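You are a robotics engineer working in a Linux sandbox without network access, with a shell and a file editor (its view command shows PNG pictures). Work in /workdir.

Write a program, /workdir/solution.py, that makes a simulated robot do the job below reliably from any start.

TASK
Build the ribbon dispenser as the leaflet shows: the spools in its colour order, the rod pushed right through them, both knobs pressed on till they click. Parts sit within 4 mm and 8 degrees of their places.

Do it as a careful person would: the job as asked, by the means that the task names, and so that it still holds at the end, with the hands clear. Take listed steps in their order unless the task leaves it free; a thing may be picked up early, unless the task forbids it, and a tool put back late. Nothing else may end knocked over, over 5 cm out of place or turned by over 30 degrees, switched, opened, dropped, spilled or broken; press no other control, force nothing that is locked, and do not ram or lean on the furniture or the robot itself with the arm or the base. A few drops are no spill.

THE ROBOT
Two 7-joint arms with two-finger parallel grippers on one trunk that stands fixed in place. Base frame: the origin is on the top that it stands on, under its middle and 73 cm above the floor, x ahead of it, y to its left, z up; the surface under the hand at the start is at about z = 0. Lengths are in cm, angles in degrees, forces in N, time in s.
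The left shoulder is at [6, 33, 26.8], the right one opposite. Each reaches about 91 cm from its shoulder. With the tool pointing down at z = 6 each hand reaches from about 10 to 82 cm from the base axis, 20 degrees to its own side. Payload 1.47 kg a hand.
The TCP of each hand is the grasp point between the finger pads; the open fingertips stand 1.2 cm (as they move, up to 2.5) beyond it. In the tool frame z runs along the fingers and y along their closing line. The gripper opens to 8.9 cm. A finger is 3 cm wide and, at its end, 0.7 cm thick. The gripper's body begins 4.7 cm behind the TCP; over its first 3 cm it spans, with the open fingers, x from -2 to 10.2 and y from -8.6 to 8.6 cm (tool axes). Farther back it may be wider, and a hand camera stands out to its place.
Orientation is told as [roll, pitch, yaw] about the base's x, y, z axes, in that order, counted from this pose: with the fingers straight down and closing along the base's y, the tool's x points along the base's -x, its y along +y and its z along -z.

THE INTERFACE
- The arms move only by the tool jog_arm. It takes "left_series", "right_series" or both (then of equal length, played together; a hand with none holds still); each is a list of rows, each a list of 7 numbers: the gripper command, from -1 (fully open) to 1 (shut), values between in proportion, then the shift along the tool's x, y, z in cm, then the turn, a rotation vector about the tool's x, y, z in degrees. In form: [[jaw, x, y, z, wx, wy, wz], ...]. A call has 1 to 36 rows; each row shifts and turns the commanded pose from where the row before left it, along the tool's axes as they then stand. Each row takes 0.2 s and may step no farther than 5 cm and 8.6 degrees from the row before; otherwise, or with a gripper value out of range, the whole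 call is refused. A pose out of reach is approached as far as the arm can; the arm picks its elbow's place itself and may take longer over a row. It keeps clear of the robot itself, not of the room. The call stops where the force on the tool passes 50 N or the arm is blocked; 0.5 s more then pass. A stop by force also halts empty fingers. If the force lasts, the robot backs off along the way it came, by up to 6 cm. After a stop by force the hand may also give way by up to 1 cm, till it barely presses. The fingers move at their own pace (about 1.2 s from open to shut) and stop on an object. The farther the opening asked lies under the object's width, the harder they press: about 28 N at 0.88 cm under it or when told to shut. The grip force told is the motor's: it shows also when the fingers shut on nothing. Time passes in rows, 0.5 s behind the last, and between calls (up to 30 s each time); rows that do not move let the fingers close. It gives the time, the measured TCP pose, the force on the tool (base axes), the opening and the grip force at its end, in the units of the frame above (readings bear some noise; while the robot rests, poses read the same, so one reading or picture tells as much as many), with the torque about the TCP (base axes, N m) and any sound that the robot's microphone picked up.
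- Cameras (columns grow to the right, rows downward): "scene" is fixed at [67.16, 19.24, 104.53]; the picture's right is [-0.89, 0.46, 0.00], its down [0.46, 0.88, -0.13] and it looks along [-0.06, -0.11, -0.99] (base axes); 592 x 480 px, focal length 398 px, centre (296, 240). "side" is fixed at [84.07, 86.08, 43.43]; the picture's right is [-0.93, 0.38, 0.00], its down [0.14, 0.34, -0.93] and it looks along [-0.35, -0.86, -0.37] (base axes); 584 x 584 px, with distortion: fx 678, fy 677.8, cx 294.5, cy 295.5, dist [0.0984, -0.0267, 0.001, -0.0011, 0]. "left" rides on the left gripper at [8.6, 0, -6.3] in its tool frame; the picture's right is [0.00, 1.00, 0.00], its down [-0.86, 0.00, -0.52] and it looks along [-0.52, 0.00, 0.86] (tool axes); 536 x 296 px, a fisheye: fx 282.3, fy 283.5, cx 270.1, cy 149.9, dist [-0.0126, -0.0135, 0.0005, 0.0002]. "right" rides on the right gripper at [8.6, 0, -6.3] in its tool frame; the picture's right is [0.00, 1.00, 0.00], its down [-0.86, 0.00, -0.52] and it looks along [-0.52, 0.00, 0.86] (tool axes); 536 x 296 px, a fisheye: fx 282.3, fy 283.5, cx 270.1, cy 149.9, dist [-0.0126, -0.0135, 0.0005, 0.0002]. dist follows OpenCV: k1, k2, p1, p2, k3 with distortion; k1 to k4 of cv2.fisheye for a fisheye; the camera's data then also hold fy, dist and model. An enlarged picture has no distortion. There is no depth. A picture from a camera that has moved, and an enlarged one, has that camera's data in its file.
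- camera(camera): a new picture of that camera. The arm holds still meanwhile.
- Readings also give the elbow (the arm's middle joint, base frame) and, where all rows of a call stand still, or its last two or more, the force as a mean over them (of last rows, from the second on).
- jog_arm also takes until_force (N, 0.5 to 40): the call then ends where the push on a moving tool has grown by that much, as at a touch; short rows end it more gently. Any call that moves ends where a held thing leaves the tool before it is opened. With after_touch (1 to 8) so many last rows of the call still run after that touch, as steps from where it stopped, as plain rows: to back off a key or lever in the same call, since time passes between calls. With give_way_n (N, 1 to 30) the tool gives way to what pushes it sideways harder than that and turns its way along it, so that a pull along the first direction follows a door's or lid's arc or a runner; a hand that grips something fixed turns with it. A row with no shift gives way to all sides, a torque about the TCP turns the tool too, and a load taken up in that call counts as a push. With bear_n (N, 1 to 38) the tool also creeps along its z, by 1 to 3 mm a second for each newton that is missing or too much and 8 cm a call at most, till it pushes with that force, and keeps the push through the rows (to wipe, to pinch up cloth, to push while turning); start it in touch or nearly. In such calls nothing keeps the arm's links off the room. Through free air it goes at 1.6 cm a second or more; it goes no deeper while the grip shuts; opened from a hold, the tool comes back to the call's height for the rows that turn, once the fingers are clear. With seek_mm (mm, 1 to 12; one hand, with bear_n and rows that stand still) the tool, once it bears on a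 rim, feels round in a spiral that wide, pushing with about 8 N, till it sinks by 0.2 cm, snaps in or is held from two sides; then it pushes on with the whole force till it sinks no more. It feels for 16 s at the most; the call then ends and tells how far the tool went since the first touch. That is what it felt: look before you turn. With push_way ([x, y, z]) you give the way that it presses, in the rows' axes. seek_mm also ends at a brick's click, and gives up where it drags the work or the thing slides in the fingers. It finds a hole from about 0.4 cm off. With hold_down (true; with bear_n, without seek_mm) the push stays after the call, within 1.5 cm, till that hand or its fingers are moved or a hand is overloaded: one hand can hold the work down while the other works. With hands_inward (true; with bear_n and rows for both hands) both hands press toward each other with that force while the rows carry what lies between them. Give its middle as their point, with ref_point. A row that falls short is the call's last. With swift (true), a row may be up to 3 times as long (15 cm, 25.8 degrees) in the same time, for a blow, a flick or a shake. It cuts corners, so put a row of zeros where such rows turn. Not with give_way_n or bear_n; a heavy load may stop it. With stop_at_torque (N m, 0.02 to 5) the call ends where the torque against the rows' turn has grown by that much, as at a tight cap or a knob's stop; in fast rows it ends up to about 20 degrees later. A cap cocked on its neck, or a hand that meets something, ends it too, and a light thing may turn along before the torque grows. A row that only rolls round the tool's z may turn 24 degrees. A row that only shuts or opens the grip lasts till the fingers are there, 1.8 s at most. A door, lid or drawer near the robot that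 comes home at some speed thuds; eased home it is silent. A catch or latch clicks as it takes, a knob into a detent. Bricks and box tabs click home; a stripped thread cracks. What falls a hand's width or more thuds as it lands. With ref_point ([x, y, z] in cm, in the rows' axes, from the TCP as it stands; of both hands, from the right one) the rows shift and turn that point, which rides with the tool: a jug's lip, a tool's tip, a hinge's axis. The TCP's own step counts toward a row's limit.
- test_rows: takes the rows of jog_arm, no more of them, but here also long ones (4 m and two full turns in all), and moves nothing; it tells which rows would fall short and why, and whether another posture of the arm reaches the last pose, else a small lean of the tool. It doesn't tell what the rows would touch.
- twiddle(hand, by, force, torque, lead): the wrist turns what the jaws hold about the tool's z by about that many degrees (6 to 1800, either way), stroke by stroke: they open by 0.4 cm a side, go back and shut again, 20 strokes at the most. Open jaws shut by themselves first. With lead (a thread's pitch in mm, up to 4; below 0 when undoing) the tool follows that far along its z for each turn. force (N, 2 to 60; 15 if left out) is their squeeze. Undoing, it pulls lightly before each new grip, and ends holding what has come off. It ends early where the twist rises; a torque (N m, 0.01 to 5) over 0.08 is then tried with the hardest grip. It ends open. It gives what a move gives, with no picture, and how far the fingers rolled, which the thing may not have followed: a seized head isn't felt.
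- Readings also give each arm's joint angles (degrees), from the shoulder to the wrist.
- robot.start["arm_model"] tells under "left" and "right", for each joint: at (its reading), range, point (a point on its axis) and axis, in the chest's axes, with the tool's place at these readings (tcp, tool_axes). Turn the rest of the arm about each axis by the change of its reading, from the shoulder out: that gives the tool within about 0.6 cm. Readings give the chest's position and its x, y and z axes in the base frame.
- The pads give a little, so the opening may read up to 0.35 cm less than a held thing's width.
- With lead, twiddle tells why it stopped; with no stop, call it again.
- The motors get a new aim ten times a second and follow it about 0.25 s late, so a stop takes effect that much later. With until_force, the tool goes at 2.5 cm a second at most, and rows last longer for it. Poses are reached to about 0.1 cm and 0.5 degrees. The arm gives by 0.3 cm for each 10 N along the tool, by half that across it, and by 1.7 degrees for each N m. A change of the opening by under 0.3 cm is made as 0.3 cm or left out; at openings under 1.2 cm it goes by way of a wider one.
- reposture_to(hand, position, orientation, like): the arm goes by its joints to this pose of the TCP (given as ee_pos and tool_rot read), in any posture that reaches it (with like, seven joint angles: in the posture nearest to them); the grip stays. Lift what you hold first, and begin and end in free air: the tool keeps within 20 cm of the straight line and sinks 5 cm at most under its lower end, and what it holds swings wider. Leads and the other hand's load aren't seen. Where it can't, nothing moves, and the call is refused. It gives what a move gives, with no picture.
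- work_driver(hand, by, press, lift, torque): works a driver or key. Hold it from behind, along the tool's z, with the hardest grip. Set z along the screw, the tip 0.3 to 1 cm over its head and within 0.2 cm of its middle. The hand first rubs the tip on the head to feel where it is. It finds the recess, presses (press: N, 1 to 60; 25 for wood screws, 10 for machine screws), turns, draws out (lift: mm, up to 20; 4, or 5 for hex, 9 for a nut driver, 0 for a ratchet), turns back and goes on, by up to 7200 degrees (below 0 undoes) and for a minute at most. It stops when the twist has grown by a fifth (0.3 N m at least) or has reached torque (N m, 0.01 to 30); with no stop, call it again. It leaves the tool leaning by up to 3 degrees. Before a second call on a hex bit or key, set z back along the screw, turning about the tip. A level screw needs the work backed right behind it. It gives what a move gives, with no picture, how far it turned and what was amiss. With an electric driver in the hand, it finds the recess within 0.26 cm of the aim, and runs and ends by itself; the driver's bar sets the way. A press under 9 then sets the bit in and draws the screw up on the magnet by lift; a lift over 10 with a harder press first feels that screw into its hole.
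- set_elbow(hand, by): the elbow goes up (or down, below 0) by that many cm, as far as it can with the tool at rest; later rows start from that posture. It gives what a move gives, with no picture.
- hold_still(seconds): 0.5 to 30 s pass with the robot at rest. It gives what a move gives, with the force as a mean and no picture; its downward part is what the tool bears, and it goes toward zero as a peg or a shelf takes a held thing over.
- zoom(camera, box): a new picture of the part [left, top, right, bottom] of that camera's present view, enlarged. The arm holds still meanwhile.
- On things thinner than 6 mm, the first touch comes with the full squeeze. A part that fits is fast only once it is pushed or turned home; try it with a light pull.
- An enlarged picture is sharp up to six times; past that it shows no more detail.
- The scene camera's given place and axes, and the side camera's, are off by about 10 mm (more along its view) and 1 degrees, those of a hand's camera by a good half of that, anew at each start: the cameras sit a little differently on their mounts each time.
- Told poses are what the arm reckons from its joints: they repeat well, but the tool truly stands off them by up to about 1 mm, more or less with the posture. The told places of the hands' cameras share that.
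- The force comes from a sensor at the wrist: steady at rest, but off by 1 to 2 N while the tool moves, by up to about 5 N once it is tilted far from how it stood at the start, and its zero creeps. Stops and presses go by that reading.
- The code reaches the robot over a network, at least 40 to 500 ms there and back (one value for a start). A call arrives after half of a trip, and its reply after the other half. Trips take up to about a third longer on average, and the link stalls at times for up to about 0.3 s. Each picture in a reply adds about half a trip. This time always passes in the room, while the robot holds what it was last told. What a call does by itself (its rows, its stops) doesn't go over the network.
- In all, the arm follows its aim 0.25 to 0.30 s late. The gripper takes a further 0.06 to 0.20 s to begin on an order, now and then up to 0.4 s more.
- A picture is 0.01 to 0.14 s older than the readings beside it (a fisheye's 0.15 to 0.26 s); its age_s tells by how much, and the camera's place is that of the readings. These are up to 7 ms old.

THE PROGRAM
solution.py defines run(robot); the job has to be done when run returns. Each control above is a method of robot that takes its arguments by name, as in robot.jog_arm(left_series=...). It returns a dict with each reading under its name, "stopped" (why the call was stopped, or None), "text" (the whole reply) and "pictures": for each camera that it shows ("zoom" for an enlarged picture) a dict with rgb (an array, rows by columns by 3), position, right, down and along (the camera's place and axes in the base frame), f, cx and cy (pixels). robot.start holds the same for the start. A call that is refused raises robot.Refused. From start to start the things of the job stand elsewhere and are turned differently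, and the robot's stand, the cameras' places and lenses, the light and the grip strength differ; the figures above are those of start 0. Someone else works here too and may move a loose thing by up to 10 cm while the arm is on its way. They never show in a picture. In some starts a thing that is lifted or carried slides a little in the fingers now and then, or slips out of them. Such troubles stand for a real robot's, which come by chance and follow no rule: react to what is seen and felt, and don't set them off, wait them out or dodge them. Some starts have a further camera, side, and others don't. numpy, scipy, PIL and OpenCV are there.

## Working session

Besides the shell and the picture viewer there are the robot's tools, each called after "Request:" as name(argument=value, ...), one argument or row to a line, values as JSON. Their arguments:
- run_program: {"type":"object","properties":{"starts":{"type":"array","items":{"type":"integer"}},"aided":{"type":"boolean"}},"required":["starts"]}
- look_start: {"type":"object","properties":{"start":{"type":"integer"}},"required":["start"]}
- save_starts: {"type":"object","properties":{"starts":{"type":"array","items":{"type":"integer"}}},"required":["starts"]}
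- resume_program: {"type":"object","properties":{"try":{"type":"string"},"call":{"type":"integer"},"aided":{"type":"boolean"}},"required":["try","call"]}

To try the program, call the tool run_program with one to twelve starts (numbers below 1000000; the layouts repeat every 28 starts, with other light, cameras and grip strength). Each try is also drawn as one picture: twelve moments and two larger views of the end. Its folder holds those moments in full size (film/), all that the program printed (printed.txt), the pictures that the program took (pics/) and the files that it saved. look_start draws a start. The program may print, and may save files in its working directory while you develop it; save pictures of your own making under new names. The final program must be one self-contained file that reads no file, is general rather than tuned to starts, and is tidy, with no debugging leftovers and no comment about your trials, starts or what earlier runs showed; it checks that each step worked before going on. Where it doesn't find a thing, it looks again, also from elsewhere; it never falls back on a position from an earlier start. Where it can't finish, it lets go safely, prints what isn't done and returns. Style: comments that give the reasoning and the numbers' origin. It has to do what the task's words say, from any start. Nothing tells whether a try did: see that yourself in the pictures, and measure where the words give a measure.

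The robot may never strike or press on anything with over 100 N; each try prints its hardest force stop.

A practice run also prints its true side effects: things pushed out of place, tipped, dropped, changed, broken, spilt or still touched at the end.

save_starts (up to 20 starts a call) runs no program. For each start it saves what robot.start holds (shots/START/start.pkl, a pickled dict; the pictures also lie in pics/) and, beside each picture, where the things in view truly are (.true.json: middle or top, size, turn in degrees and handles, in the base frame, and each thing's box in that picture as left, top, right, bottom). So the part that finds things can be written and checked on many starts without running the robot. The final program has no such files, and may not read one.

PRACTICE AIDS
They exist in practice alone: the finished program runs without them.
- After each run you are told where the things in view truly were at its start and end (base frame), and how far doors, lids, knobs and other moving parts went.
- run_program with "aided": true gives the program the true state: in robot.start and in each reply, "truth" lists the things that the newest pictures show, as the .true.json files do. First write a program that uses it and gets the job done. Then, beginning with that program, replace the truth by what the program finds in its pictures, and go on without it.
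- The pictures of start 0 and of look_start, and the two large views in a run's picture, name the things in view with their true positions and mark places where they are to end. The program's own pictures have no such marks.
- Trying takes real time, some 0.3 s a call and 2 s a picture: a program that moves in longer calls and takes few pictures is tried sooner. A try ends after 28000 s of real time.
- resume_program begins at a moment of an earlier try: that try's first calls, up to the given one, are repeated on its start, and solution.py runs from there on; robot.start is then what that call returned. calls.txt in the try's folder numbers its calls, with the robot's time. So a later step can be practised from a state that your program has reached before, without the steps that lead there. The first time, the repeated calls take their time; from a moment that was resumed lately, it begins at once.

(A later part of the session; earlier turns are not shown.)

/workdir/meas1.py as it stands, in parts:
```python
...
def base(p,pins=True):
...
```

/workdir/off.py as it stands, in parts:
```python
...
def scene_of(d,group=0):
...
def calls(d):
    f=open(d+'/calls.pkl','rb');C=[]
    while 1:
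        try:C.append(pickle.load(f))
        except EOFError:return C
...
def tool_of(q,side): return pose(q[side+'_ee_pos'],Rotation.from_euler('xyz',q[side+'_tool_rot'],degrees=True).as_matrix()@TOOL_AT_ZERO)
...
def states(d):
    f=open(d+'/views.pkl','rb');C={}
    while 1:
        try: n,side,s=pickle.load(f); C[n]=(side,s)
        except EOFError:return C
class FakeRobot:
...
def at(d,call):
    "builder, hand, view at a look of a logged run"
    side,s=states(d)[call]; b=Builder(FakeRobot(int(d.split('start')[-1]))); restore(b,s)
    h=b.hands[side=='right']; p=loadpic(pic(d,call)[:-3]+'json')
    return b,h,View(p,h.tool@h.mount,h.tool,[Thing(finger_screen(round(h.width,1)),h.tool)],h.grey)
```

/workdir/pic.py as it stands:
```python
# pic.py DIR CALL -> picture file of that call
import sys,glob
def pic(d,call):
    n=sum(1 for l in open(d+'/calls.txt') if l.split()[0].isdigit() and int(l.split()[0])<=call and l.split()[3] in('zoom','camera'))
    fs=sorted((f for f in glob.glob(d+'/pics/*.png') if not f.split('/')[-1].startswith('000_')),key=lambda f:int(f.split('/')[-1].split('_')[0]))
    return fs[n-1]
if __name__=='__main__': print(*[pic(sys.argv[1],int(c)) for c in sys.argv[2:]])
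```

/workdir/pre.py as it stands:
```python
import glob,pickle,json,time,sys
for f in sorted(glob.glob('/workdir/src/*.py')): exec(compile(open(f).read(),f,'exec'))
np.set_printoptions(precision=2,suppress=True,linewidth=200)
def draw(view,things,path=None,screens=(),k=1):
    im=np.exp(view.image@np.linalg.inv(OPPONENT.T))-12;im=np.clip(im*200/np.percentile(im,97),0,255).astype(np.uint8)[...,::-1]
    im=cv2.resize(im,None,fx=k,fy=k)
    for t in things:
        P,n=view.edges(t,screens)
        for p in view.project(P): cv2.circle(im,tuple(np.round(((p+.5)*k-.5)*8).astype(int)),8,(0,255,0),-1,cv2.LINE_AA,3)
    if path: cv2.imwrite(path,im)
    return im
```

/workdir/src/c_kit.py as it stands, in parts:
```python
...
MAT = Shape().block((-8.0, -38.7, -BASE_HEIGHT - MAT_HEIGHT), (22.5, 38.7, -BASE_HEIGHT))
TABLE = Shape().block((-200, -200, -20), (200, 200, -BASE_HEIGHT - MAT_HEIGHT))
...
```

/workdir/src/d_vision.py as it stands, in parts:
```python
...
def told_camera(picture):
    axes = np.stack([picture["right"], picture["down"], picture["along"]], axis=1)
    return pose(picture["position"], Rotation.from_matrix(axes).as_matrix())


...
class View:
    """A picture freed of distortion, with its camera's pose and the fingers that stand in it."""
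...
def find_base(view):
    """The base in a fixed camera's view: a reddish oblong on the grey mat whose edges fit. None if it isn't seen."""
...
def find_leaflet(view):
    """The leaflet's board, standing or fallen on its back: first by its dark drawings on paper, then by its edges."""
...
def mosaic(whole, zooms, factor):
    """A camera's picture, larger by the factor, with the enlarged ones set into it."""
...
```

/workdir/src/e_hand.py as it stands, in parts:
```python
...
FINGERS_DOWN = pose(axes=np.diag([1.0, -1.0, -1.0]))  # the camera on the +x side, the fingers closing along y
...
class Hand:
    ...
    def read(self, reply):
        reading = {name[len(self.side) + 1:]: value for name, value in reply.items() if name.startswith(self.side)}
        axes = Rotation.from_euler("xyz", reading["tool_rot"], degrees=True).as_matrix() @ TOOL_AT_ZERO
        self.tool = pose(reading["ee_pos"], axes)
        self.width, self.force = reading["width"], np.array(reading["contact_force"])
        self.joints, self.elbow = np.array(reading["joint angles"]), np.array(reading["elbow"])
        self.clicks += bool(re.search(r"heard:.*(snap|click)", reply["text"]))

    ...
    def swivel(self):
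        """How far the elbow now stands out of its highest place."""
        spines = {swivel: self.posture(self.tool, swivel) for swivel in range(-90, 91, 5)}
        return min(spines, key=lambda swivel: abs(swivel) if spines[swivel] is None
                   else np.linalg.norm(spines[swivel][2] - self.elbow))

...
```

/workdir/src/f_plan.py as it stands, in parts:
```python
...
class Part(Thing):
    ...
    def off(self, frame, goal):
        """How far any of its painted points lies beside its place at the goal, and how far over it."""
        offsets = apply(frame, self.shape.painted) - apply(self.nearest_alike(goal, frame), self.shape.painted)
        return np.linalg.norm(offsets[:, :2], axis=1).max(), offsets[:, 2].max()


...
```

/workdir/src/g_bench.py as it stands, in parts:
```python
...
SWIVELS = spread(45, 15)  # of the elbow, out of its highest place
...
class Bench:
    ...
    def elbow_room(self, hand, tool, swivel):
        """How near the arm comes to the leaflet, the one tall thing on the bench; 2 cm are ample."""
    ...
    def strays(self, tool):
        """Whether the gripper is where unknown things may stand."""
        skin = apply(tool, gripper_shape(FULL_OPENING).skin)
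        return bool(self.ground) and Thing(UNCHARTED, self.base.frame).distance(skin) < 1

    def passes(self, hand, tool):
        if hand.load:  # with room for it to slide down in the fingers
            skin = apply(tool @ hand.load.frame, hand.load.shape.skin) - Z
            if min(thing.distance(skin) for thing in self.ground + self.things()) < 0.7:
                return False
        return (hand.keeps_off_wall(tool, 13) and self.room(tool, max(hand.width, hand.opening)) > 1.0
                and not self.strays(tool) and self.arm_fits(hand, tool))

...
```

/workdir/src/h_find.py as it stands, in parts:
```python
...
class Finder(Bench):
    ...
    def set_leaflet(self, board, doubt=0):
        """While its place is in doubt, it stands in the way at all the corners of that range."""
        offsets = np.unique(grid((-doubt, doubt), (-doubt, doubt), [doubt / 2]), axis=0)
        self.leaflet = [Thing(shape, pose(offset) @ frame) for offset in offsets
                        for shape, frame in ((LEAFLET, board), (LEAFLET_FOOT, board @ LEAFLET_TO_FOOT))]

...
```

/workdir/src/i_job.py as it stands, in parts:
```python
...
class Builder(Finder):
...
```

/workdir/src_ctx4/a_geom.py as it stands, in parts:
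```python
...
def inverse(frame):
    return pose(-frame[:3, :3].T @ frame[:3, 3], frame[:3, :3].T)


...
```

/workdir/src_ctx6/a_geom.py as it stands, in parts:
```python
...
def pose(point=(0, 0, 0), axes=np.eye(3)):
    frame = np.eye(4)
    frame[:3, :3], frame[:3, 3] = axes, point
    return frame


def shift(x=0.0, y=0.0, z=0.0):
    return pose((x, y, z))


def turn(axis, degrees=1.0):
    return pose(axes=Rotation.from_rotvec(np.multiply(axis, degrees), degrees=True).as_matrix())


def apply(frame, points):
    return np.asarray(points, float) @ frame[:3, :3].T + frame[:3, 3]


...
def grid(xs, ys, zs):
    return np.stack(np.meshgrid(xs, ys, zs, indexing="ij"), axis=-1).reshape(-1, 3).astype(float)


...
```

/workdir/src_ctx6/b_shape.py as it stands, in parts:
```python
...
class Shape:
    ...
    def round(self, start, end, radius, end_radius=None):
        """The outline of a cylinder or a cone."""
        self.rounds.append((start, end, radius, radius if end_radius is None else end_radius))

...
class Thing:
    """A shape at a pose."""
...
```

Request:
run_program(
  starts=[1123,1102,1090,1052,1051,1050,1012,1014,1017,1010],
)

```text
start 1123: the program ran to its end; ended at 1170 s after 729 calls; force stops 0; side effects: none; picture: runs/025_start1123/film.png
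truly, at the start (base frame, cm): dispenser end plate middle [75.0, -41.0, 4.7], turned 135.0 degrees; dispenser end plate middle [70.7, -36.7, 4.7], turned 135.0 degrees; red ribbon spool middle [79.2, -26.5, 4.0], turned 135.0 degrees; orange ribbon spool middle [44.0, 8.7, 4.0], turned 135.0 degrees; yellow ribbon spool middle [85.2, -32.5, 4.0], turned 135.0 degrees; green ribbon spool middle [50.0, 2.7, 4.0], turned 135.0 degrees; teal ribbon spool middle [76.3, -23.5, 4.0], turned 135.0 degrees; blue ribbon spool middle [38.1, 14.6, 4.0], turned 135.0 degrees; purple ribbon spool middle [88.2, -35.4, 4.0], turned 135.0 degrees; pink ribbon spool middle [41.0, 11.7, 4.0], turned 135.0 degrees; white ribbon spool middle [82.2, -29.5, 4.0], turned 135.0 degrees; black ribbon spool middle [47.0, 5.7, 4.0], turned 135.0 degrees; dispenser rod middle [60.8, -12.8, 3.1], turned 135.0 degrees; ribbon guide bar middle [65.1, -8.5, 1.6], turned 135.0 degrees; push-on knob middle [41.0, -1.4, 2.0], turned 135.0 degrees; push-on knob middle [36.1, 3.5, 2.0], turned 135.0 degrees
truly, at the end (base frame, cm): dispenser end plate middle [42.6, -12.9, 4.9], turned 135.0 degrees; dispenser end plate middle [60.9, -30.9, 4.9], turned 135.0 degrees; red ribbon spool middle [59.4, -29.3, 4.8], turned 135.0 degrees; orange ribbon spool middle [57.6, -27.7, 4.8], turned 134.0 degrees; yellow ribbon spool middle [55.9, -26.2, 4.8], turned 135.0 degrees; green ribbon spool middle [54.3, -24.4, 4.8], turned 135.0 degrees; teal ribbon spool middle [52.5, -22.8, 4.8], turned 136.0 degrees; blue ribbon spool middle [51.0, -21.0, 4.8], turned 135.0 degrees; purple ribbon spool middle [49.1, -19.4, 4.8], turned 135.0 degrees; pink ribbon spool middle [47.5, -17.8, 4.8], turned 135.0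 degrees; white ribbon spool middle [45.8, -16.2, 4.8], turned 135.0 degrees; black ribbon spool middle [44.1, -14.5, 4.8], turned 135.0 degrees; dispenser rod middle [51.5, -21.6, 4.6], turned 135.0 degrees; ribbon guide bar middle [55.4, -18.2, 4.1], turned 135.0 degrees; push-on knob middle [62.9, -25.6, 5.5], turned 105.0 degrees; push-on knob middle [47.9, -10.8, 5.5], turned 135.0 degrees
The dispenser is built.

start 1102: the program ran to its end; ended at 1098 s after 607 calls; force stops 0; side effects: none; picture: runs/025_start1102/film.png
truly, at the start (base frame, cm): dispenser end plate middle [75.0, -41.0, 4.7], turned 135.0 degrees; dispenser end plate middle [70.7, -36.7, 4.7], turned 135.0 degrees; red ribbon spool middle [79.2, -26.5, 4.0], turned 135.0 degrees; orange ribbon spool middle [44.0, 8.7, 4.0], turned 135.0 degrees; yellow ribbon spool middle [85.2, -32.5, 4.0], turned 135.0 degrees; green ribbon spool middle [50.0, 2.7, 4.0], turned 135.0 degrees; teal ribbon spool middle [76.3, -23.5, 4.0], turned 135.0 degrees; blue ribbon spool middle [38.1, 14.6, 4.0], turned 135.0 degrees; purple ribbon spool middle [88.2, -35.4, 4.0], turned 135.0 degrees; pink ribbon spool middle [41.0, 11.7, 4.0], turned 135.0 degrees; white ribbon spool middle [82.2, -29.5, 4.0], turned 135.0 degrees; black ribbon spool middle [47.0, 5.7, 4.0], turned 135.0 degrees; dispenser rod middle [60.8, -12.8, 3.1], turned 135.0 degrees; ribbon guide bar middle [65.1, -8.5, 1.6], turned 135.0 degrees; push-on knob middle [41.0, -1.4, 2.0], turned 135.0 degrees; push-on knob middle [36.1, 3.5, 2.0], turned 135.0 degrees
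truly, at the end (base frame, cm): dispenser end plate middle [60.9, -30.9, 4.9], turned 135.0 degrees; dispenser end plate middle [42.7, -12.8, 4.9], turned 135.0 degrees; red ribbon spool middle [59.4, -29.2, 4.8], turned 135.0 degrees; orange ribbon spool middle [57.6, -27.6, 4.8], turned 135.0 degrees; yellow ribbon spool middle [56.0, -26.1, 4.8], turned 135.0 degrees; green ribbon spool middle [54.1, -24.4, 4.8], turned 135.0 degrees; teal ribbon spool middle [52.6, -22.7, 4.8], turned 135.0 degrees; blue ribbon spool middle [50.9, -21.0, 4.8], turned 135.0 degrees; purple ribbon spool middle [49.2, -19.4, 4.8], turned 135.0 degrees; pink ribbon spool middle [47.5, -17.8, 4.8], turned 135.0 degrees; white ribbon spool middle [46.0, -16.0, 4.8], turned 135.0 degrees; black ribbon spool middle [44.2, -14.4, 4.8], turned 135.0 degrees; dispenser rod middle [51.6, -21.5, 4.6], turned 135.0 degrees; ribbon guide bar middle [55.5, -18.2, 4.1], turned 135.0 degrees; push-on knob middle [62.9, -25.6, 5.5], turned 106.0 degrees; push-on knob middle [48.0, -10.8, 5.5], turned 135.0 degrees
blue spool: the left arm fell short: held back or out of reach
The dispenser is built.

start 1090: the program ran to its end; ended at 1274 s after 654 calls; force stops 0; side effects: none; picture: runs/025_start1090/film.png
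truly, at the start (base frame, cm): dispenser end plate middle [75.0, -41.0, 4.7], turned 135.0 degrees; dispenser end plate middle [70.7, -36.7, 4.7], turned 135.0 degrees; red ribbon spool middle [79.2, -26.5, 4.0], turned 135.0 degrees; orange ribbon spool middle [44.0, 8.7, 4.0], turned 135.0 degrees; yellow ribbon spool middle [85.2, -32.5, 4.0], turned 135.0 degrees; green ribbon spool middle [50.0, 2.7, 4.0], turned 135.0 degrees; teal ribbon spool middle [76.3, -23.5, 4.0], turned 135.0 degrees; blue ribbon spool middle [38.1, 14.6, 4.0], turned 135.0 degrees; purple ribbon spool middle [88.2, -35.4, 4.0], turned 135.0 degrees; pink ribbon spool middle [41.0, 11.7, 4.0], turned 135.0 degrees; white ribbon spool middle [82.2, -29.5, 4.0], turned 135.0 degrees; black ribbon spool middle [47.0, 5.7, 4.0], turned 135.0 degrees; dispenser rod middle [60.8, -12.8, 3.1], turned 135.0 degrees; ribbon guide bar middle [65.1, -8.5, 1.6], turned 135.0 degrees; push-on knob middle [41.0, -1.4, 2.0], turned 135.0 degrees; push-on knob middle [36.1, 3.5, 2.0], turned 135.0 degrees
truly, at the end (base frame, cm): dispenser end plate middle [60.8, -30.9, 4.9], turned 135.0 degrees; dispenser end plate middle [42.7, -12.8, 4.9], turned 135.0 degrees; red ribbon spool middle [59.4, -29.2, 4.8], turned 135.0 degrees; orange ribbon spool middle [57.5, -27.8, 4.8], turned 135.0 degrees; yellow ribbon spool middle [55.9, -26.1, 4.8], turned 135.0 degrees; green ribbon spool middle [54.2, -24.4, 4.8], turned 135.0 degrees; teal ribbon spool middle [52.6, -22.7, 4.8], turned 135.0 degrees; blue ribbon spool middle [50.8, -21.0, 4.8], turned 135.0 degrees; purple ribbon spool middle [49.2, -19.4, 4.8], turned 135.0 degrees; pink ribbon spool middle [47.4, -17.7, 4.8], turned 135.0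 degrees; white ribbon spool middle [45.8, -16.0, 4.8], turned 134.0 degrees; black ribbon spool middle [44.2, -14.5, 4.8], turned 135.0 degrees; dispenser rod middle [51.4, -21.6, 4.6], turned 135.0 degrees; ribbon guide bar middle [55.4, -18.2, 4.1], turned 135.0 degrees; push-on knob middle [62.8, -25.6, 5.5], turned 106.0 degrees; push-on knob middle [48.0, -10.7, 5.5], turned 136.0 degrees
blue spool: the left arm fell short: stopped in row 14 (left hand): the held thing left the tool; the commanded pose is now the measured one
The dispenser is built.

start 1052: the program ran to its end; ended at 1462 s after 719 calls; force stops 0; side effects: none; picture: runs/025_start1052/film.png
truly, at the start (base frame, cm): dispenser end plate middle [44.0, -32.0, 4.7], turned 90.0 degrees; dispenser end plate middle [44.0, -26.0, 4.7], turned 90.0 degrees; red ribbon spool middle [57.2, -24.8, 4.0], turned 90.0 degrees; orange ribbon spool middle [57.3, 25.0, 4.0], turned 90.0 degrees; yellow ribbon spool middle [57.2, -33.2, 4.0], turned 90.0 degrees; green ribbon spool middle [57.3, 16.6, 4.0], turned 90.0 degrees; teal ribbon spool middle [57.2, -20.6, 4.0], turned 90.0 degrees; blue ribbon spool middle [57.3, 33.4, 4.0], turned 90.0 degrees; purple ribbon spool middle [57.2, -37.4, 4.0], turned 90.0 degrees; pink ribbon spool middle [57.3, 29.2, 4.0], turned 90.0 degrees; white ribbon spool middle [57.2, -29.0, 4.0], turned 90.0 degrees; black ribbon spool middle [57.3, 20.8, 4.0], turned 90.0 degrees; dispenser rod middle [53.9, -2.1, 3.1], turned 90.0 degrees; ribbon guide bar middle [60.0, -2.0, 1.6], turned 90.0 degrees; push-on knob middle [48.0, 20.0, 2.0], turned 90.0 degrees; push-on knob middle [48.0, 27.0, 2.0], turned 90.0 degrees
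truly, at the end (base frame, cm): dispenser end plate middle [41.1, -14.9, 4.9], turned 90.0 degrees; dispenser end plate middle [41.1, 10.7, 4.9], turned 90.0 degrees; red ribbon spool middle [41.0, -12.7, 4.8], turned 90.0 degrees; orange ribbon spool middle [41.0, -10.3, 4.8], turned 90.0 degrees; yellow ribbon spool middle [41.0, -8.0, 4.8], turned 91.0 degrees; green ribbon spool middle [41.1, -5.7, 4.8], turned 90.0 degrees; teal ribbon spool middle [41.1, -3.3, 4.8], turned 90.0 degrees; blue ribbon spool middle [41.2, -0.9, 4.8], turned 90.0 degrees; purple ribbon spool middle [41.0, 1.5, 4.8], turned 90.0 degrees; pink ribbon spool middle [41.1, 3.8, 4.8], turned 90.0 degrees; white ribbon spool middle [40.9, 6.2, 4.8], turned 90.0 degrees; black ribbon spool middle [40.9, 8.6, 4.8], turned 90.0 degrees; dispenser rod middle [41.1, -1.8, 4.6], turned 90.0 degrees; ribbon guide bar middle [46.2, -2.1, 4.1], turned 90.0 degrees; push-on knob middle [46.2, -12.6, 5.5], turned 60.0 degrees; push-on knob middle [46.3, 8.4, 5.5], turned 58.0 degrees
green spool: the left arm fell short: stopped in row 6 (left hand): the held thing left the tool; the commanded pose is now the measured one
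guide bar: the right arm fell short: stopped in row 2 (right hand): the arm was blocked (upper arm on something outside); the commanded pose is now the measured one
The dispenser is built.

start 1051: the program ran to its end; ended at 1066 s after 602 calls; force stops 0; side effects: none; picture: runs/025_start1051/film.png
truly, at the start (base frame, cm): dispenser end plate middle [44.0, -42.0, 4.7], turned 90.0 degrees; dispenser end plate middle [44.0, -36.0, 4.7], turned 90.0 degrees; red ribbon spool middle [57.2, -34.8, 4.0], turned 90.0 degrees; orange ribbon spool middle [57.3, 15.0, 4.0], turned 90.0 degrees; yellow ribbon spool middle [57.2, -43.2, 4.0], turned 90.0 degrees; green ribbon spool middle [57.3, 6.6, 4.0], turned 90.0 degrees; teal ribbon spool middle [57.2, -30.6, 4.0], turned 90.0 degrees; blue ribbon spool middle [57.3, 23.4, 4.0], turned 90.0 degrees; purple ribbon spool middle [57.2, -47.4, 4.0], turned 90.0 degrees; pink ribbon spool middle [57.3, 19.2, 4.0], turned 90.0 degrees; white ribbon spool middle [57.2, -39.0, 4.0], turned 90.0 degrees; black ribbon spool middle [57.3, 10.8, 4.0], turned 90.0 degrees; dispenser rod middle [53.9, -12.1, 3.1], turned 90.0 degrees; ribbon guide bar middle [60.0, -12.0, 1.6], turned 90.0 degrees; push-on knob middle [48.0, 10.0, 2.0], turned 90.0 degrees; push-on knob middle [48.0, 17.0, 2.0], turned 90.0 degrees
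truly, at the end (base frame, cm): dispenser end plate middle [41.0, -24.9, 4.9], turned 90.0 degrees; dispenser end plate middle [41.2, 0.7, 4.9], turned 90.0 degrees; red ribbon spool middle [40.9, -22.7, 4.8], turned 90.0 degrees; orange ribbon spool middle [41.2, -20.4, 4.8], turned 90.0 degrees; yellow ribbon spool middle [41.0, -17.9, 4.8], turned 90.0 degrees; green ribbon spool middle [40.9, -15.6, 4.8], turned 90.0 degrees; teal ribbon spool middle [41.0, -13.2, 4.8], turned 90.0 degrees; blue ribbon spool middle [41.1, -10.9, 4.8], turned 90.0 degrees; purple ribbon spool middle [41.0, -8.6, 4.8], turned 90.0 degrees; pink ribbon spool middle [41.2, -6.2, 4.8], turned 90.0 degrees; white ribbon spool middle [41.1, -3.9, 4.8], turned 90.0 degrees; black ribbon spool middle [41.1, -1.4, 4.8], turned 90.0 degrees; dispenser rod middle [41.1, -11.7, 4.6], turned 90.0 degrees; ribbon guide bar middle [46.3, -12.1, 4.1], turned 90.0 degrees; push-on knob middle [46.2, -22.6, 5.5], turned 62.0 degrees; push-on knob middle [46.3, -1.6, 5.5], turned 75.0 degrees
The dispenser is built.

start 1050: the program ran to its end; ended at 1027 s after 662 calls; force stops 0; side effects: none; picture: runs/025_start1050/film.png
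truly, at the start (base frame, cm): dispenser end plate middle [44.0, -32.0, 4.7], turned 90.0 degrees; dispenser end plate middle [44.0, -26.0, 4.7], turned 90.0 degrees; red ribbon spool middle [57.2, -24.8, 4.0], turned 90.0 degrees; orange ribbon spool middle [57.3, 25.0, 4.0], turned 90.0 degrees; yellow ribbon spool middle [57.2, -33.2, 4.0], turned 90.0 degrees; green ribbon spool middle [57.3, 16.6, 4.0], turned 90.0 degrees; teal ribbon spool middle [57.2, -20.6, 4.0], turned 90.0 degrees; blue ribbon spool middle [57.3, 33.4, 4.0], turned 90.0 degrees; purple ribbon spool middle [57.2, -37.4, 4.0], turned 90.0 degrees; pink ribbon spool middle [57.3, 29.2, 4.0], turned 90.0 degrees; white ribbon spool middle [57.2, -29.0, 4.0], turned 90.0 degrees; black ribbon spool middle [57.3, 20.8, 4.0], turned 90.0 degrees; dispenser rod middle [53.9, -2.1, 3.1], turned 90.0 degrees; ribbon guide bar middle [60.0, -2.0, 1.6], turned 90.0 degrees; push-on knob middle [48.0, 20.0, 2.0], turned 90.0 degrees; push-on knob middle [48.0, 27.0, 2.0], turned 90.0 degrees
truly, at the end (base frame, cm): dispenser end plate middle [41.1, 10.8, 4.9], turned 90.0 degrees; dispenser end plate middle [41.0, -14.9, 4.9], turned 90.0 degrees; red ribbon spool middle [41.0, -12.7, 4.8], turned 90.0 degrees; orange ribbon spool middle [41.1, -10.3, 4.8], turned 90.0 degrees; yellow ribbon spool middle [41.1, -7.9, 4.8], turned 90.0 degrees; green ribbon spool middle [41.1, -5.6, 4.8], turned 90.0 degrees; teal ribbon spool middle [41.0, -3.2, 4.8], turned 90.0 degrees; blue ribbon spool middle [41.1, -0.9, 4.8], turned 90.0 degrees; purple ribbon spool middle [41.1, 1.5, 4.8], turned 90.0 degrees; pink ribbon spool middle [41.2, 3.8, 4.8], turned 90.0 degrees; white ribbon spool middle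 [41.0, 6.2, 4.8], turned 90.0 degrees; black ribbon spool middle [41.1, 8.5, 4.8], turned 90.0 degrees; dispenser rod middle [41.1, -1.7, 4.6], turned 90.0 degrees; ribbon guide bar middle [46.3, -2.0, 4.1], turned 90.0 degrees; push-on knob middle [46.3, 8.5, 5.5], turned 75.0 degrees; push-on knob middle [46.2, -12.5, 5.5], turned 44.0 degrees
The dispenser is built.

start 1012: the program ran to its end; ended at 25 s after 31 calls; force stops 0; side effects: none; picture: runs/025_start1012/film.png
truly, at the start (base frame, cm): dispenser end plate middle [44.0, -32.0, 4.7], turned 90.0 degrees; dispenser end plate middle [44.0, -26.0, 4.7], turned 90.0 degrees; red ribbon spool middle [57.2, -24.8, 4.0], turned 90.0 degrees; orange ribbon spool middle [57.3, 25.0, 4.0], turned 90.0 degrees; yellow ribbon spool middle [57.2, -33.2, 4.0], turned 90.0 degrees; green ribbon spool middle [57.3, 16.6, 4.0], turned 90.0 degrees; teal ribbon spool middle [57.2, -20.6, 4.0], turned 90.0 degrees; blue ribbon spool middle [57.3, 33.4, 4.0], turned 90.0 degrees; purple ribbon spool middle [57.2, -37.4, 4.0], turned 90.0 degrees; pink ribbon spool middle [57.3, 29.2, 4.0], turned 90.0 degrees; white ribbon spool middle [57.2, -29.0, 4.0], turned 90.0 degrees; black ribbon spool middle [57.3, 20.8, 4.0], turned 90.0 degrees; dispenser rod middle [53.9, -2.1, 3.1], turned 90.0 degrees; ribbon guide bar middle [60.0, -2.0, 1.6], turned 90.0 degrees; push-on knob middle [48.0, 20.0, 2.0], turned 90.0 degrees; push-on knob middle [48.0, 27.0, 2.0], turned 90.0 degrees
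truly, at the end (base frame, cm): dispenser end plate middle [44.0, -32.0, 4.7], turned 90.0 degrees; dispenser end plate middle [44.0, -26.0, 4.7], turned 90.0 degrees; red ribbon spool middle [57.2, -24.8, 4.0], turned 90.0 degrees; orange ribbon spool middle [57.3, 25.0, 4.0], turned 90.0 degrees; yellow ribbon spool middle [57.2, -33.2, 4.0], turned 90.0 degrees; green ribbon spool middle [57.3, 16.6, 4.0], turned 90.0 degrees; teal ribbon spool middle [57.2, -20.6, 4.0], turned 90.0 degrees; blue ribbon spool middle [57.3, 33.4, 4.0], turned 90.0 degrees; purple ribbon spool middle [57.2, -37.4, 4.0], turned 90.0 degrees; pink ribbon spool middle [57.3, 29.2, 4.0], turned 90.0 degrees; white ribbon spool middle [57.2, -29.0, 4.0], turned 90.0 degrees; black ribbon spool middle [57.3, 20.8, 4.0], turned 90.0 degrees; dispenser rod middle [53.9, -2.1, 3.1], turned 90.0 degrees; ribbon guide bar middle [60.0, -2.0, 1.6], turned 90.0 degrees; push-on knob middle [48.0, 20.0, 2.0], turned 90.0 degrees; push-on knob middle [48.0, 27.0, 2.0], turned 90.0 degrees
Looking again: the left camera's views of the base don't agree
Stopped: the left camera's views of the base don't agree
Not done: all of it.

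start 1014: the program ran to its end; ended at 1323 s after 758 calls; force stops 0; side effects: none; picture: runs/025_start1014/film.png
truly, at the start (base frame, cm): dispenser end plate middle [44.0, -32.0, 4.7], turned 90.0 degrees; dispenser end plate middle [44.0, -26.0, 4.7], turned 90.0 degrees; red ribbon spool middle [57.2, -24.8, 4.0], turned 90.0 degrees; orange ribbon spool middle [57.3, 25.0, 4.0], turned 90.0 degrees; yellow ribbon spool middle [57.2, -33.2, 4.0], turned 90.0 degrees; green ribbon spool middle [57.3, 16.6, 4.0], turned 90.0 degrees; teal ribbon spool middle [57.2, -20.6, 4.0], turned 90.0 degrees; blue ribbon spool middle [57.3, 33.4, 4.0], turned 90.0 degrees; purple ribbon spool middle [57.2, -37.4, 4.0], turned 90.0 degrees; pink ribbon spool middle [57.3, 29.2, 4.0], turned 90.0 degrees; white ribbon spool middle [57.2, -29.0, 4.0], turned 90.0 degrees; black ribbon spool middle [57.3, 20.8, 4.0], turned 90.0 degrees; dispenser rod middle [53.9, -2.1, 3.1], turned 90.0 degrees; ribbon guide bar middle [60.0, -2.0, 1.6], turned 90.0 degrees; push-on knob middle [48.0, 20.0, 2.0], turned 90.0 degrees; push-on knob middle [48.0, 27.0, 2.0], turned 90.0 degrees
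truly, at the end (base frame, cm): dispenser end plate middle [41.2, -14.7, 4.9], turned 90.0 degrees; dispenser end plate middle [41.1, 10.9, 4.9], turned 90.0 degrees; red ribbon spool middle [40.9, -12.6, 4.8], turned 90.0 degrees; orange ribbon spool middle [41.0, -10.1, 4.8], turned 90.0 degrees; yellow ribbon spool middle [41.1, -7.9, 4.8], turned 90.0 degrees; green ribbon spool middle [41.2, -5.5, 4.8], turned 91.0 degrees; teal ribbon spool middle [41.0, -3.1, 4.8], turned 90.0 degrees; blue ribbon spool middle [41.0, -0.8, 4.8], turned 90.0 degrees; purple ribbon spool middle [41.1, 1.6, 4.8], turned 90.0 degrees; pink ribbon spool middle [41.3, 4.0, 4.8], turned 91.0 degrees; white ribbon spool middle [40.9, 6.3, 4.8], turned 90.0 degrees; black ribbon spool middle [40.9, 8.7, 4.8], turned 90.0 degrees; dispenser rod middle [41.2, -1.6, 4.6], turned 91.0 degrees; ribbon guide bar middle [46.3, -2.0, 4.1], turned 90.0 degrees; push-on knob middle [46.3, -12.4, 5.5], turned 61.0 degrees; push-on knob middle [46.3, 8.6, 5.5], turned 60.0 degrees
guide bar: the right arm fell short: stopped in row 9 (right hand): the held thing left the tool; the commanded pose is now the measured one
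The dispenser is built.

start 1017: the program ran to its end; ended at 1254 s after 778 calls; force stops 0; side effects: none; picture: runs/025_start1017/film.png
truly, at the start (base frame, cm): dispenser end plate middle [44.0, -32.0, 4.7], turned 90.0 degrees; dispenser end plate middle [44.0, -26.0, 4.7], turned 90.0 degrees; red ribbon spool middle [57.2, -24.8, 4.0], turned 90.0 degrees; orange ribbon spool middle [57.3, 25.0, 4.0], turned 90.0 degrees; yellow ribbon spool middle [57.2, -33.2, 4.0], turned 90.0 degrees; green ribbon spool middle [57.3, 16.6, 4.0], turned 90.0 degrees; teal ribbon spool middle [57.2, -20.6, 4.0], turned 90.0 degrees; blue ribbon spool middle [57.3, 33.4, 4.0], turned 90.0 degrees; purple ribbon spool middle [57.2, -37.4, 4.0], turned 90.0 degrees; pink ribbon spool middle [57.3, 29.2, 4.0], turned 90.0 degrees; white ribbon spool middle [57.2, -29.0, 4.0], turned 90.0 degrees; black ribbon spool middle [57.3, 20.8, 4.0], turned 90.0 degrees; dispenser rod middle [53.9, -2.1, 3.1], turned 90.0 degrees; ribbon guide bar middle [60.0, -2.0, 1.6], turned 90.0 degrees; push-on knob middle [48.0, 20.0, 2.0], turned 90.0 degrees; push-on knob middle [48.0, 27.0, 2.0], turned 90.0 degrees
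truly, at the end (base frame, cm): dispenser end plate middle [41.1, -14.8, 4.9], turned 90.0 degrees; dispenser end plate middle [41.1, 10.7, 4.9], turned 90.0 degrees; red ribbon spool middle [41.0, -12.7, 4.8], turned 90.0 degrees; orange ribbon spool middle [41.2, -10.3, 4.8], turned 90.0 degrees; yellow ribbon spool middle [41.2, -8.0, 4.8], turned 90.0 degrees; green ribbon spool middle [41.1, -5.6, 4.8], turned 90.0 degrees; teal ribbon spool middle [41.1, -3.2, 4.8], turned 90.0 degrees; blue ribbon spool middle [41.0, -0.9, 4.8], turned 90.0 degrees; purple ribbon spool middle [41.0, 1.5, 4.8], turned 90.0 degrees; pink ribbon spool middle [41.0, 3.8, 4.8], turned 90.0 degrees; white ribbon spool middle [40.9, 6.2, 4.8], turned 90.0 degrees; black ribbon spool middle [41.1, 8.5, 4.8], turned 90.0 degrees; dispenser rod middle [41.0, -1.7, 4.6], turned 90.0 degrees; ribbon guide bar middle [46.3, -2.1, 4.1], turned 90.0 degrees; push-on knob middle [46.3, 8.4, 5.5], turned 75.0 degrees; push-on knob middle [46.3, -12.6, 5.5], turned 46.0 degrees
The dispenser is built.

start 1010: the program ran to its end; ended at 1083 s after 652 calls; force stops 0; side effects: none; picture: runs/025_start1010/film.png
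truly, at the start (base frame, cm): dispenser end plate middle [44.0, -32.0, 4.7], turned 90.0 degrees; dispenser end plate middle [44.0, -26.0, 4.7], turned 90.0 degrees; red ribbon spool middle [57.3, -24.8, 4.0], turned 90.0 degrees; orange ribbon spool middle [57.3, 25.0, 4.0], turned 90.0 degrees; yellow ribbon spool middle [57.3, -33.2, 4.0], turned 90.0 degrees; green ribbon spool middle [57.3, 16.6, 4.0], turned 90.0 degrees; teal ribbon spool middle [57.3, -20.6, 4.0], turned 90.0 degrees; blue ribbon spool middle [57.3, 33.4, 4.0], turned 90.0 degrees; purple ribbon spool middle [57.3, -37.4, 4.0], turned 90.0 degrees; pink ribbon spool middle [57.3, 29.2, 4.0], turned 90.0 degrees; white ribbon spool middle [57.3, -29.0, 4.0], turned 90.0 degrees; black ribbon spool middle [57.3, 20.8, 4.0], turned 90.0 degrees; dispenser rod middle [53.9, -2.0, 3.1], turned 90.0 degrees; ribbon guide bar middle [60.0, -2.0, 1.6], turned 90.0 degrees; push-on knob middle [48.0, 20.0, 2.0], turned 90.0 degrees; push-on knob middle [48.0, 27.0, 2.0], turned 90.0 degrees
truly, at the end (base frame, cm): dispenser end plate middle [41.1, -14.7, 4.9], turned 90.0 degrees; dispenser end plate middle [41.1, 10.9, 4.9], turned 90.0 degrees; red ribbon spool middle [40.9, -12.6, 4.8], turned 90.0 degrees; orange ribbon spool middle [41.1, -10.2, 4.8], turned 90.0 degrees; yellow ribbon spool middle [41.0, -7.9, 4.8], turned 90.0 degrees; green ribbon spool middle [41.1, -5.5, 4.8], turned 90.0 degrees; teal ribbon spool middle [41.2, -3.1, 4.8], turned 90.0 degrees; blue ribbon spool middle [41.1, -0.8, 4.8], turned 90.0 degrees; purple ribbon spool middle [40.9, 1.6, 4.8], turned 90.0 degrees; pink ribbon spool middle [41.1, 3.9, 4.8], turned 90.0 degrees; white ribbon spool middle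 [41.1, 6.3, 4.8], turned 90.0 degrees; black ribbon spool middle [41.2, 8.7, 4.8], turned 90.0 degrees; dispenser rod middle [41.1, -1.6, 4.6], turned 90.0 degrees; ribbon guide bar middle [46.3, -1.9, 4.1], turned 90.0 degrees; push-on knob middle [46.3, -12.4, 5.5], turned 61.0 degrees; push-on knob middle [46.3, 8.6, 5.5], turned 60.0 degrees
rod: the rod is stuck
rod: the rod is stuck
The dispenser is built.
```

```bash
cd /workdir; cat runs/025_start1012/log.txt | cut -c1-200; grep -H "leant" runs/025*/log.txt | cut -c10-170; grep -h END runs/025*/log.txt
```

```text
  repostured left [  1.3  -4.3 -22.2  96.4  -1.5  87.6 -20.9] [-11.8  -4.1  -9.8  96.6  -0.6  87.5 -21.8] [ 8.8  34.49 56.4 ]
  repostured right [  83.4  -16.8  -50.4  117.   -13.4   74.2 -142. ] [  53.   -11.2  -24.1  117.4   -4.8   72.7 -149.3] [  7.1 -35.1  56.5]
  repostured right [  53.   -11.2  -24.1  117.4   -4.8   72.7 -149.3] [  27.7  -10.1   -1.   117.4   -0.2   72.5 -153.2] [  6.08 -33.1   56.62]
calib left [0.0, 0.0, -0.0, 0.0, 0.0, 0.0, 40.804, -0.224, -0.442] 3.97 []
calib left [0.0, 0.0, -0.0, 0.0, 0.0, 0.0, 40.804, -0.223, -0.444] 3.97 []
END 31 18.7 [0, 0]
start1017/log.txt:   #696 reposture_to the left upper arm leant on something, up to 18 N
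start1017/log.txt:   #697 jog_arm the left upper arm leant on something, up to 25 N
start1017/log.txt:   #698 hold_still the left upper arm leant on something, up to 24 N
start1017/log.txt:   #700 hold_still the left upper arm leant on something, up to 24 N
start1017/log.txt:   #702 jog_arm the left upper arm leant on something, up to 25 N
start1017/log.txt:   #703 jog_arm the left upper arm leant on something, up to 24 N
start1017/log.txt:   #704 jog_arm the left upper arm leant on something, up to 27 N
start1017/log.txt:   #705 jog_arm the left upper arm leant on something, up to 26 N
start1017/log.txt:   #706 jog_arm the left upper arm leant on something, up to 26 N
start1017/log.txt:   #707 hold_still the left upper arm leant on something, up to 26 N
start1017/log.txt:   #709 jog_arm the left upper arm leant on something, up to 26 N
start1017/log.txt:   #710 jog_arm the left upper arm leant on something, up to 24 N
start1050/log.txt:   #80 reposture_to the left upper arm leant on something, up to 11 N
start1050/log.txt:   #576 reposture_to the left upper arm leant on something, up to 8 N
start1050/log.txt:   #577 jog_arm the left upper arm leant on something, up to 13 N
start1050/log.txt:   #578 hold_still the left upper arm leant on something, up to 13 N
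start1050/log.txt:   #580 hold_still the left upper arm leant on something, up to 13 N
start1050/log.txt:   #582 jog_arm the left upper arm leant on something, up to 14 N
start1050/log.txt:   #583 jog_arm the left upper arm leant on something, up to 17 N
start1050/log.txt:   #584 jog_arm the left upper arm leant on something, up to 15 N
start1050/log.txt:   #585 jog_arm the left upper arm leant on something, up to 14 N
start1050/log.txt:   #586 hold_still the left upper arm leant on something, up to 13 N
start1050/log.txt:   #588 jog_arm the left upper arm leant on something, up to 14 N
start1050/log.txt:   #589 jog_arm the left upper arm leant on something, up to 13 N
start1051/log.txt:   #465 reposture_to the right upper arm leant on something, up to 7 N
start1051/log.txt:   #468 jog_arm the right upper arm leant on something, up to 7 N
start1051/log.txt:   #469 jog_arm the right upper arm leant on something, up to 7 N
start1051/log.txt:   #470 jog_arm the right upper arm leant on something, up to 7 N
start1051/log.txt:   #471 jog_arm the right upper arm leant on something, up to 8 N
start1052/log.txt:   #563 reposture_to the right upper arm leant on something, up to 50 N / stopped (right hand): the arm was blocked (upper arm on something out
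start1052/log.txt:   #564 jog_arm the right upper arm leant on something, up to 54 N / stopped in row 2 (right hand): the arm was blocked (upper arm on something
start1052/log.txt:   #565 jog_arm the right upper arm leant on something, up to 4 N
start1052/log.txt:   #595 reposture_to the right upper arm leant on something, up to 7 N
start1052/log.txt:   #596 jog_arm the right upper arm leant on something, up to 16 N
start1052/log.txt:   #597 jog_arm the right upper arm leant on something, up to 21 N
start1052/log.txt:   #598 jog_arm the right upper arm leant on something, up to 20 N
start1052/log.txt:   #599 hold_still the right upper arm leant on something, up to 20 N
start1052/log.txt:   #601 jog_arm the right upper arm leant on something, up to 44 N
start1052/log.txt:   #602 jog_arm the right upper arm leant on something, up to 45 N
start1052/log.txt:   #603 jog_arm the right upper arm leant on something, up to 45 N
start1052/log.txt:   #604 jog_arm the right upper arm leant on something, up to 44 N
start1052/log.txt:   #605 jog_arm the right upper arm leant on something, up to 29 N
END 652 1082.7 [1, 1]
END 31 18.7 [0, 0]
END 758 1322.4 [1, 1]
END 778 1253.5 [1, 1]
END 662 1027.3 [1, 1]
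END 602 1066.4 [0, 2]
END 719 1461.9 [1, 1]
END 654 1274.2 [0, 2]
END 607 1097.7 [0, 2]
END 729 1169.8 [0, 2]
```

View /workdir/runs/025_start1012/pics/003_scene.png

```text
The path /workdir/runs/025_start1012/pics/003_scene.png does not exist. Please provide a valid path.
```

```bash
cd /workdir && python3 - <<'E'
exec(open('/workdir/off.py').read())
for d,s,rg in (('runs/025_start1017','left',range(690,699)),('runs/025_start1050','left',list(range(74,84))+list(range(571,579))),('runs/025_start1051','right',range(460,473)),('runs/025_start1052','right',list(range(557,566))+list(range(590,606)))):
  print(d); S=states(d); b,_,_=at(d,sorted(S)[14]); h=b.hands[s=='right']
  edge=apply(b.leaflet[0].frame,np.vstack([grid([-.25],np.arange(-21,21.1,.5),[14.85]),grid([-.25],(-21,21),np.arange(0,14.85,.5))])); print(edge[[0,84]])
  for n,name,k,r in calls(d):
    if n in rg and name!='hold_still':
        j=np.array(r[s+'_joint angles']); F=pose(h.shoulder)@turn(Z,j[0])@turn(Y,j[1]); L=apply(inverse(F),edge)
        e=np.c_[L[:,0],L[:,1]-np.clip(L[:,1],0,7),L[:,2]-np.clip(L[:,2],0,11)]; de=np.linalg.norm(e,axis=1); h.tool=tool_of(r,s); h.elbow=np.array(r[s+'_elbow'])
        print(n,name[:4],np.round(r[s+'_ee_pos']),np.round(r[s+'_elbow']),j[:4].round(),h.swivel(),L[de.argmin()].round(1),*re.findall('up to .*? N',r['text'])[:1])
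E
```

```text
runs/025_start1017
[[ 10.44 -15.69  26.  ]
 [ 13.47  26.2   26.05]]
690 jog_ [48. 27.  6.] [15. 33. 55.] [ -9.   8.  17. 138.] 5 [ 8.5 -5.5  0.5]
691 jog_ [47.  3. 10.] [19. 29. 53.] [  7.  18.  31. 118.] 10 [ 6.5 -7.6  1.4]
692 repo [47.  3. 10.] [18. 27. 53.] [ 20.  16.  16. 119.] 5 [ 4.6 -9.   0.6]
693 repo [47.  3. 10.] [17. 25. 54.] [ 36.  16.   0. 119.] 0 [ 2.2 -9.9 -0.1]
694 jog_ [ 46. -12.  10.] [21. 18. 48.] [44. 34.  6. 91.] 5 [  1.  -10.1  -0.2]
695 repo [ 46. -12.  10.] [26. 23. 46.] [19. 40. 38. 90.] 25 [ 4.1 -8.9  2.5]
696 repo [ 46. -12.  10.] [30. 26. 42.] [ 5. 53. 62. 88.] 45 [ 4.7 -7.4  5. ] up to 18 N
697 jog_ [ 46. -13.   9.] [31. 26. 42.] [ 5. 54. 61. 89.] 45 [ 4.6 -7.5  5.1] up to 25 N
runs/025_start1050
[[ 14.45 -15.75  25.91]
 [ 13.46  26.23  25.73]]
74 jog_ [45.  9. 14.] [14. 29. 55.] [ 27.   7.   1. 123.] 0 [ 3.6 -9.4 -0.6]
75 jog_ [43. 10. 15.] [10. 30. 56.] [ 30.  -1.   2. 131.] 0 [ 3.2 -9.6 -1.1]
78 jog_ [44.  5. 11.] [14. 27. 55.] [ 29.  10.   6. 126.] 0 [ 3.3 -9.6 -0.5]
79 repo [44.  5. 11.] [18. 32. 54.] [-16.  16.  54. 125.] 15 [ 9.  -4.4  1.5]
80 repo [44.  5. 11.] [21. 37. 52.] [-31.  28.  71. 124.] 25 [ 9.3 -1.9  3.6] up to 11 N
81 jog_ [44.  5. 11.] [22. 37. 52.] [-30.  30.  71. 123.] 30 [ 9.1 -2.   3.9]
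82 jog_ [44.  4. 10.] [23. 37. 51.] [-28.  32.  70. 122.] 30 [ 8.9 -2.5  4.2]
83 jog_ [45.  4. 10.] [24. 37. 50.] [-27.  35.  70. 121.] 35 [ 8.6 -2.6  4.6]
571 jog_ [48. 27.  4.] [17. 32. 54.] [  4.  12.   4. 138.] 0 [ 7.1 -7.2  0.4]
572 jog_ [48. 27.  6.] [15. 32. 55.] [  4.   8.   4. 138.] 0 [ 7.1 -7.2 -0.1]
573 jog_ [47.  3. 10.] [18. 27. 53.] [ 20.  17.  17. 118.] 5 [ 4.8 -8.9  0.3]
574 jog_ [ 46. -13.  10.] [23. 20. 48.] [33. 36. 20. 90.] 10 [ 2.7 -9.7  0.7]
575 repo [ 46. -13.  10.] [27. 23. 46.] [16. 42. 43. 89.] 30 [ 4.6 -8.6  2.8]
576 repo [ 46. -13.  10.] [30. 26. 42.] [ 5. 53. 62. 88.] 45 [ 4.9 -7.4  4.8] up to 8 N
577 jog_ [ 46. -13.   9.] [31. 26. 42.] [ 5. 54. 61. 89.] 45 [ 4.9 -7.4  4.9] up to 13 N
runs/025_start1051
[[ 13.53 -25.63  26.26]
 [ 10.08  16.22  26.15]]
460 jog_ [ 48. -46.  38.] [  8. -34.  57.] [-15.  -7.  -2.  99.] 0 [ 5.3  9.  -1.2]
461 repo [ 48. -46.  38.] [  8. -34.  57.] [-15.  -7.  -2.  99.] 0 [ 5.3  9.  -1.2]
462 repo [ 48. -46.  38.] [  8. -34.  57.] [-15.  -7.  -2.  99.] 0 [ 5.3  9.  -1.2]
463 jog_ [ 54. -27.  23.] [ 13. -32.  56.] [ -2.   3.   9. 113.] 0 [ 7.3  7.6 -0.1]
464 jog_ [60. -9.  9.] [ 26. -28.  49.] [10. 33. 18. 96.] -10 [7.5 6.  4.3]
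465 repo [60. -9.  9.] [ 29. -34.  46.] [-11.  41.  44.  95.] -30 [4.8 8.7 3.5] up to 7 N
468 jog_ [60. -9.  4.] [ 30. -33.  45.] [-9. 45. 41. 96.] -30 [4.8 8.5 4. ] up to 7 N
469 jog_ [60. -8.  4.] [ 30. -33.  44.] [-9. 46. 41. 96.] -30 [4.8 8.4 4.1] up to 7 N
470 jog_ [60. -8.  4.] [ 30. -33.  44.] [-9. 46. 41. 95.] -30 [4.8 8.4 4.2] up to 7 N
471 jog_ [60. -9.  6.] [ 29. -33.  45.] [-9. 44. 42. 95.] -30 [4.9 8.5 3.9] up to 8 N
472 repo [60. -8.  6.] [ 27. -29.  47.] [ 7. 37. 21. 96.] -15 [7.  6.4 4.5]
runs/025_start1052
[[ 13.16 -24.79  26.22]
 [ 15.39  17.15  26.35]]
557 jog_ [ 48. -46.  38.] [  8. -34.  56.] [-12.  -7.  -5.  99.] 0 [ 5.1  9.5 -1.2]
558 repo [ 48. -46.  38.] [  8. -34.  56.] [-12.  -7.  -5.  99.] 0 [ 5.1  9.5 -1.2]
559 jog_ [ 48. -46.  38.] [  8. -34.  56.] [-12.  -7.  -5.  99.] 0 [ 5.1  9.5 -1.2]
560 jog_ [ 54. -24.  24.] [ 12. -32.  56.] [  2.   2.   9. 112.] 0 [ 7.5  7.9 -0.3]
561 jog_ [59. -1. 11.] [ 26. -25.  47.] [17. 37. 18. 87.] -10 [7.7 5.8 5.1]
562 repo [59. -2. 11.] [ 29. -29.  45.] [ 0. 43. 41. 86.] -30 [5.7 8.2 4.5]
563 repo [59. -2. 11.] [ 31. -33.  43.] [-9. 52. 58. 85.] -45 [4.  9.3 4.1] up to 50 N
564 jog_ [59. -1. 11.] [ 31. -32.  43.] [-9. 52. 58. 84.] -45 [4.1 9.2 4.2] up to 54 N
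565 jog_ [59. -1. 15.] [ 30. -32.  44.] [-9. 49. 59. 82.] -40 [4.3 9.2 4. ] up to 4 N
590 jog_ [57.  7. 24.] [ 25. -21.  46.] [28. 40. 18. 60.] -15 [8.2 3.9 6.1]
593 jog_ [59.  3. 14.] [ 26. -23.  46.] [24. 39. 14. 78.] -10 [8.  4.6 5.8]
594 repo [59.  3. 14.] [ 29. -26.  45.] [ 9. 44. 38. 77.] -25 [6.4 7.  5.4]
595 repo [59.  3. 14.] [ 31. -29.  42.] [-0. 52. 56. 76.] -45 [4.8 8.3 5.2] up to 7 N
596 jog_ [59.  2. 11.] [ 31. -29.  42.] [-1. 53. 54. 78.] -40 [4.7 8.4 5.2] up to 16 N
597 jog_ [60.  2.  9.] [ 32. -30.  41.] [-2. 54. 52. 80.] -40 [4.5 8.4 5.3] up to 21 N
598 jog_ [60.  1.  9.] [ 32. -30.  41.] [-2. 54. 52. 80.] -40 [4.5 8.4 5.3] up to 20 N
601 jog_ [60.  1.  4.] [ 33. -29.  40.] [-1. 58. 49. 80.] -40 [4.3 8.3 5.6] up to 44 N
602 jog_ [60.  1.  4.] [ 33. -29.  39.] [-0. 58. 49. 81.] -40 [4.3 8.3 5.7] up to 45 N
603 jog_ [60.  1.  4.] [ 33. -29.  40.] [-0. 58. 49. 81.] -40 [4.3 8.3 5.7] up to 45 N
604 jog_ [60.  2.  6.] [ 32. -29.  41.] [-1. 56. 50. 81.] -40 [4.5 8.3 5.5] up to 44 N
605 jog_ [46.  1. 10.] [ 27. -33.  48.] [-14.  38.  63. 110.] -35 [4.3 9.7 2.6] up to 29 N
```

```bash
cd /workdir && python3 - <<'E'
exec(open('/workdir/off.py').read())
d='runs/025_start1012'; w,z=scene_of(d,0); v=View(mosaic(w,z[:9],3),told_camera(w))
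b=Builder(FakeRobot(1012)); B=find_base(v); L=find_leaflet(v); print(L.quality,L.frame, apply(L.frame,grid([0],(-21,21),[14.85])))
b.base.frame=B.frame; b.ground=[Thing(MAT,B.frame),Thing(TABLE,B.frame)]; b.set_leaflet(L.frame,2.5)
h=b.hands[0]; h.tool=shift(48,50,38)@FINGERS_DOWN
print([round(b.elbow_room(h,h.tool,s),2) for s in SWIVELS], b.strays(h.tool), b.passes(h,h.tool))
cv2.imwrite('v/a.jpg',cv2.resize(draw(v,[B,L]),None,fx=.5,fy=.5))
E
```

```text
0.8352363064212946 [[ 0.85  0.09 -0.51 19.89]
 [-0.08  1.    0.05  6.72]
 [ 0.51  0.    0.86 14.44]
 [ 0.    0.    0.    1.  ]] [[ 10.41 -13.5   27.19]
 [ 14.2   28.32  27.2 ]]
[np.float64(-2.42), np.float64(-1.32), np.float64(-0.28), np.float64(0.46), np.float64(0.56), np.float64(0.56), np.float64(0.56)] False False
```

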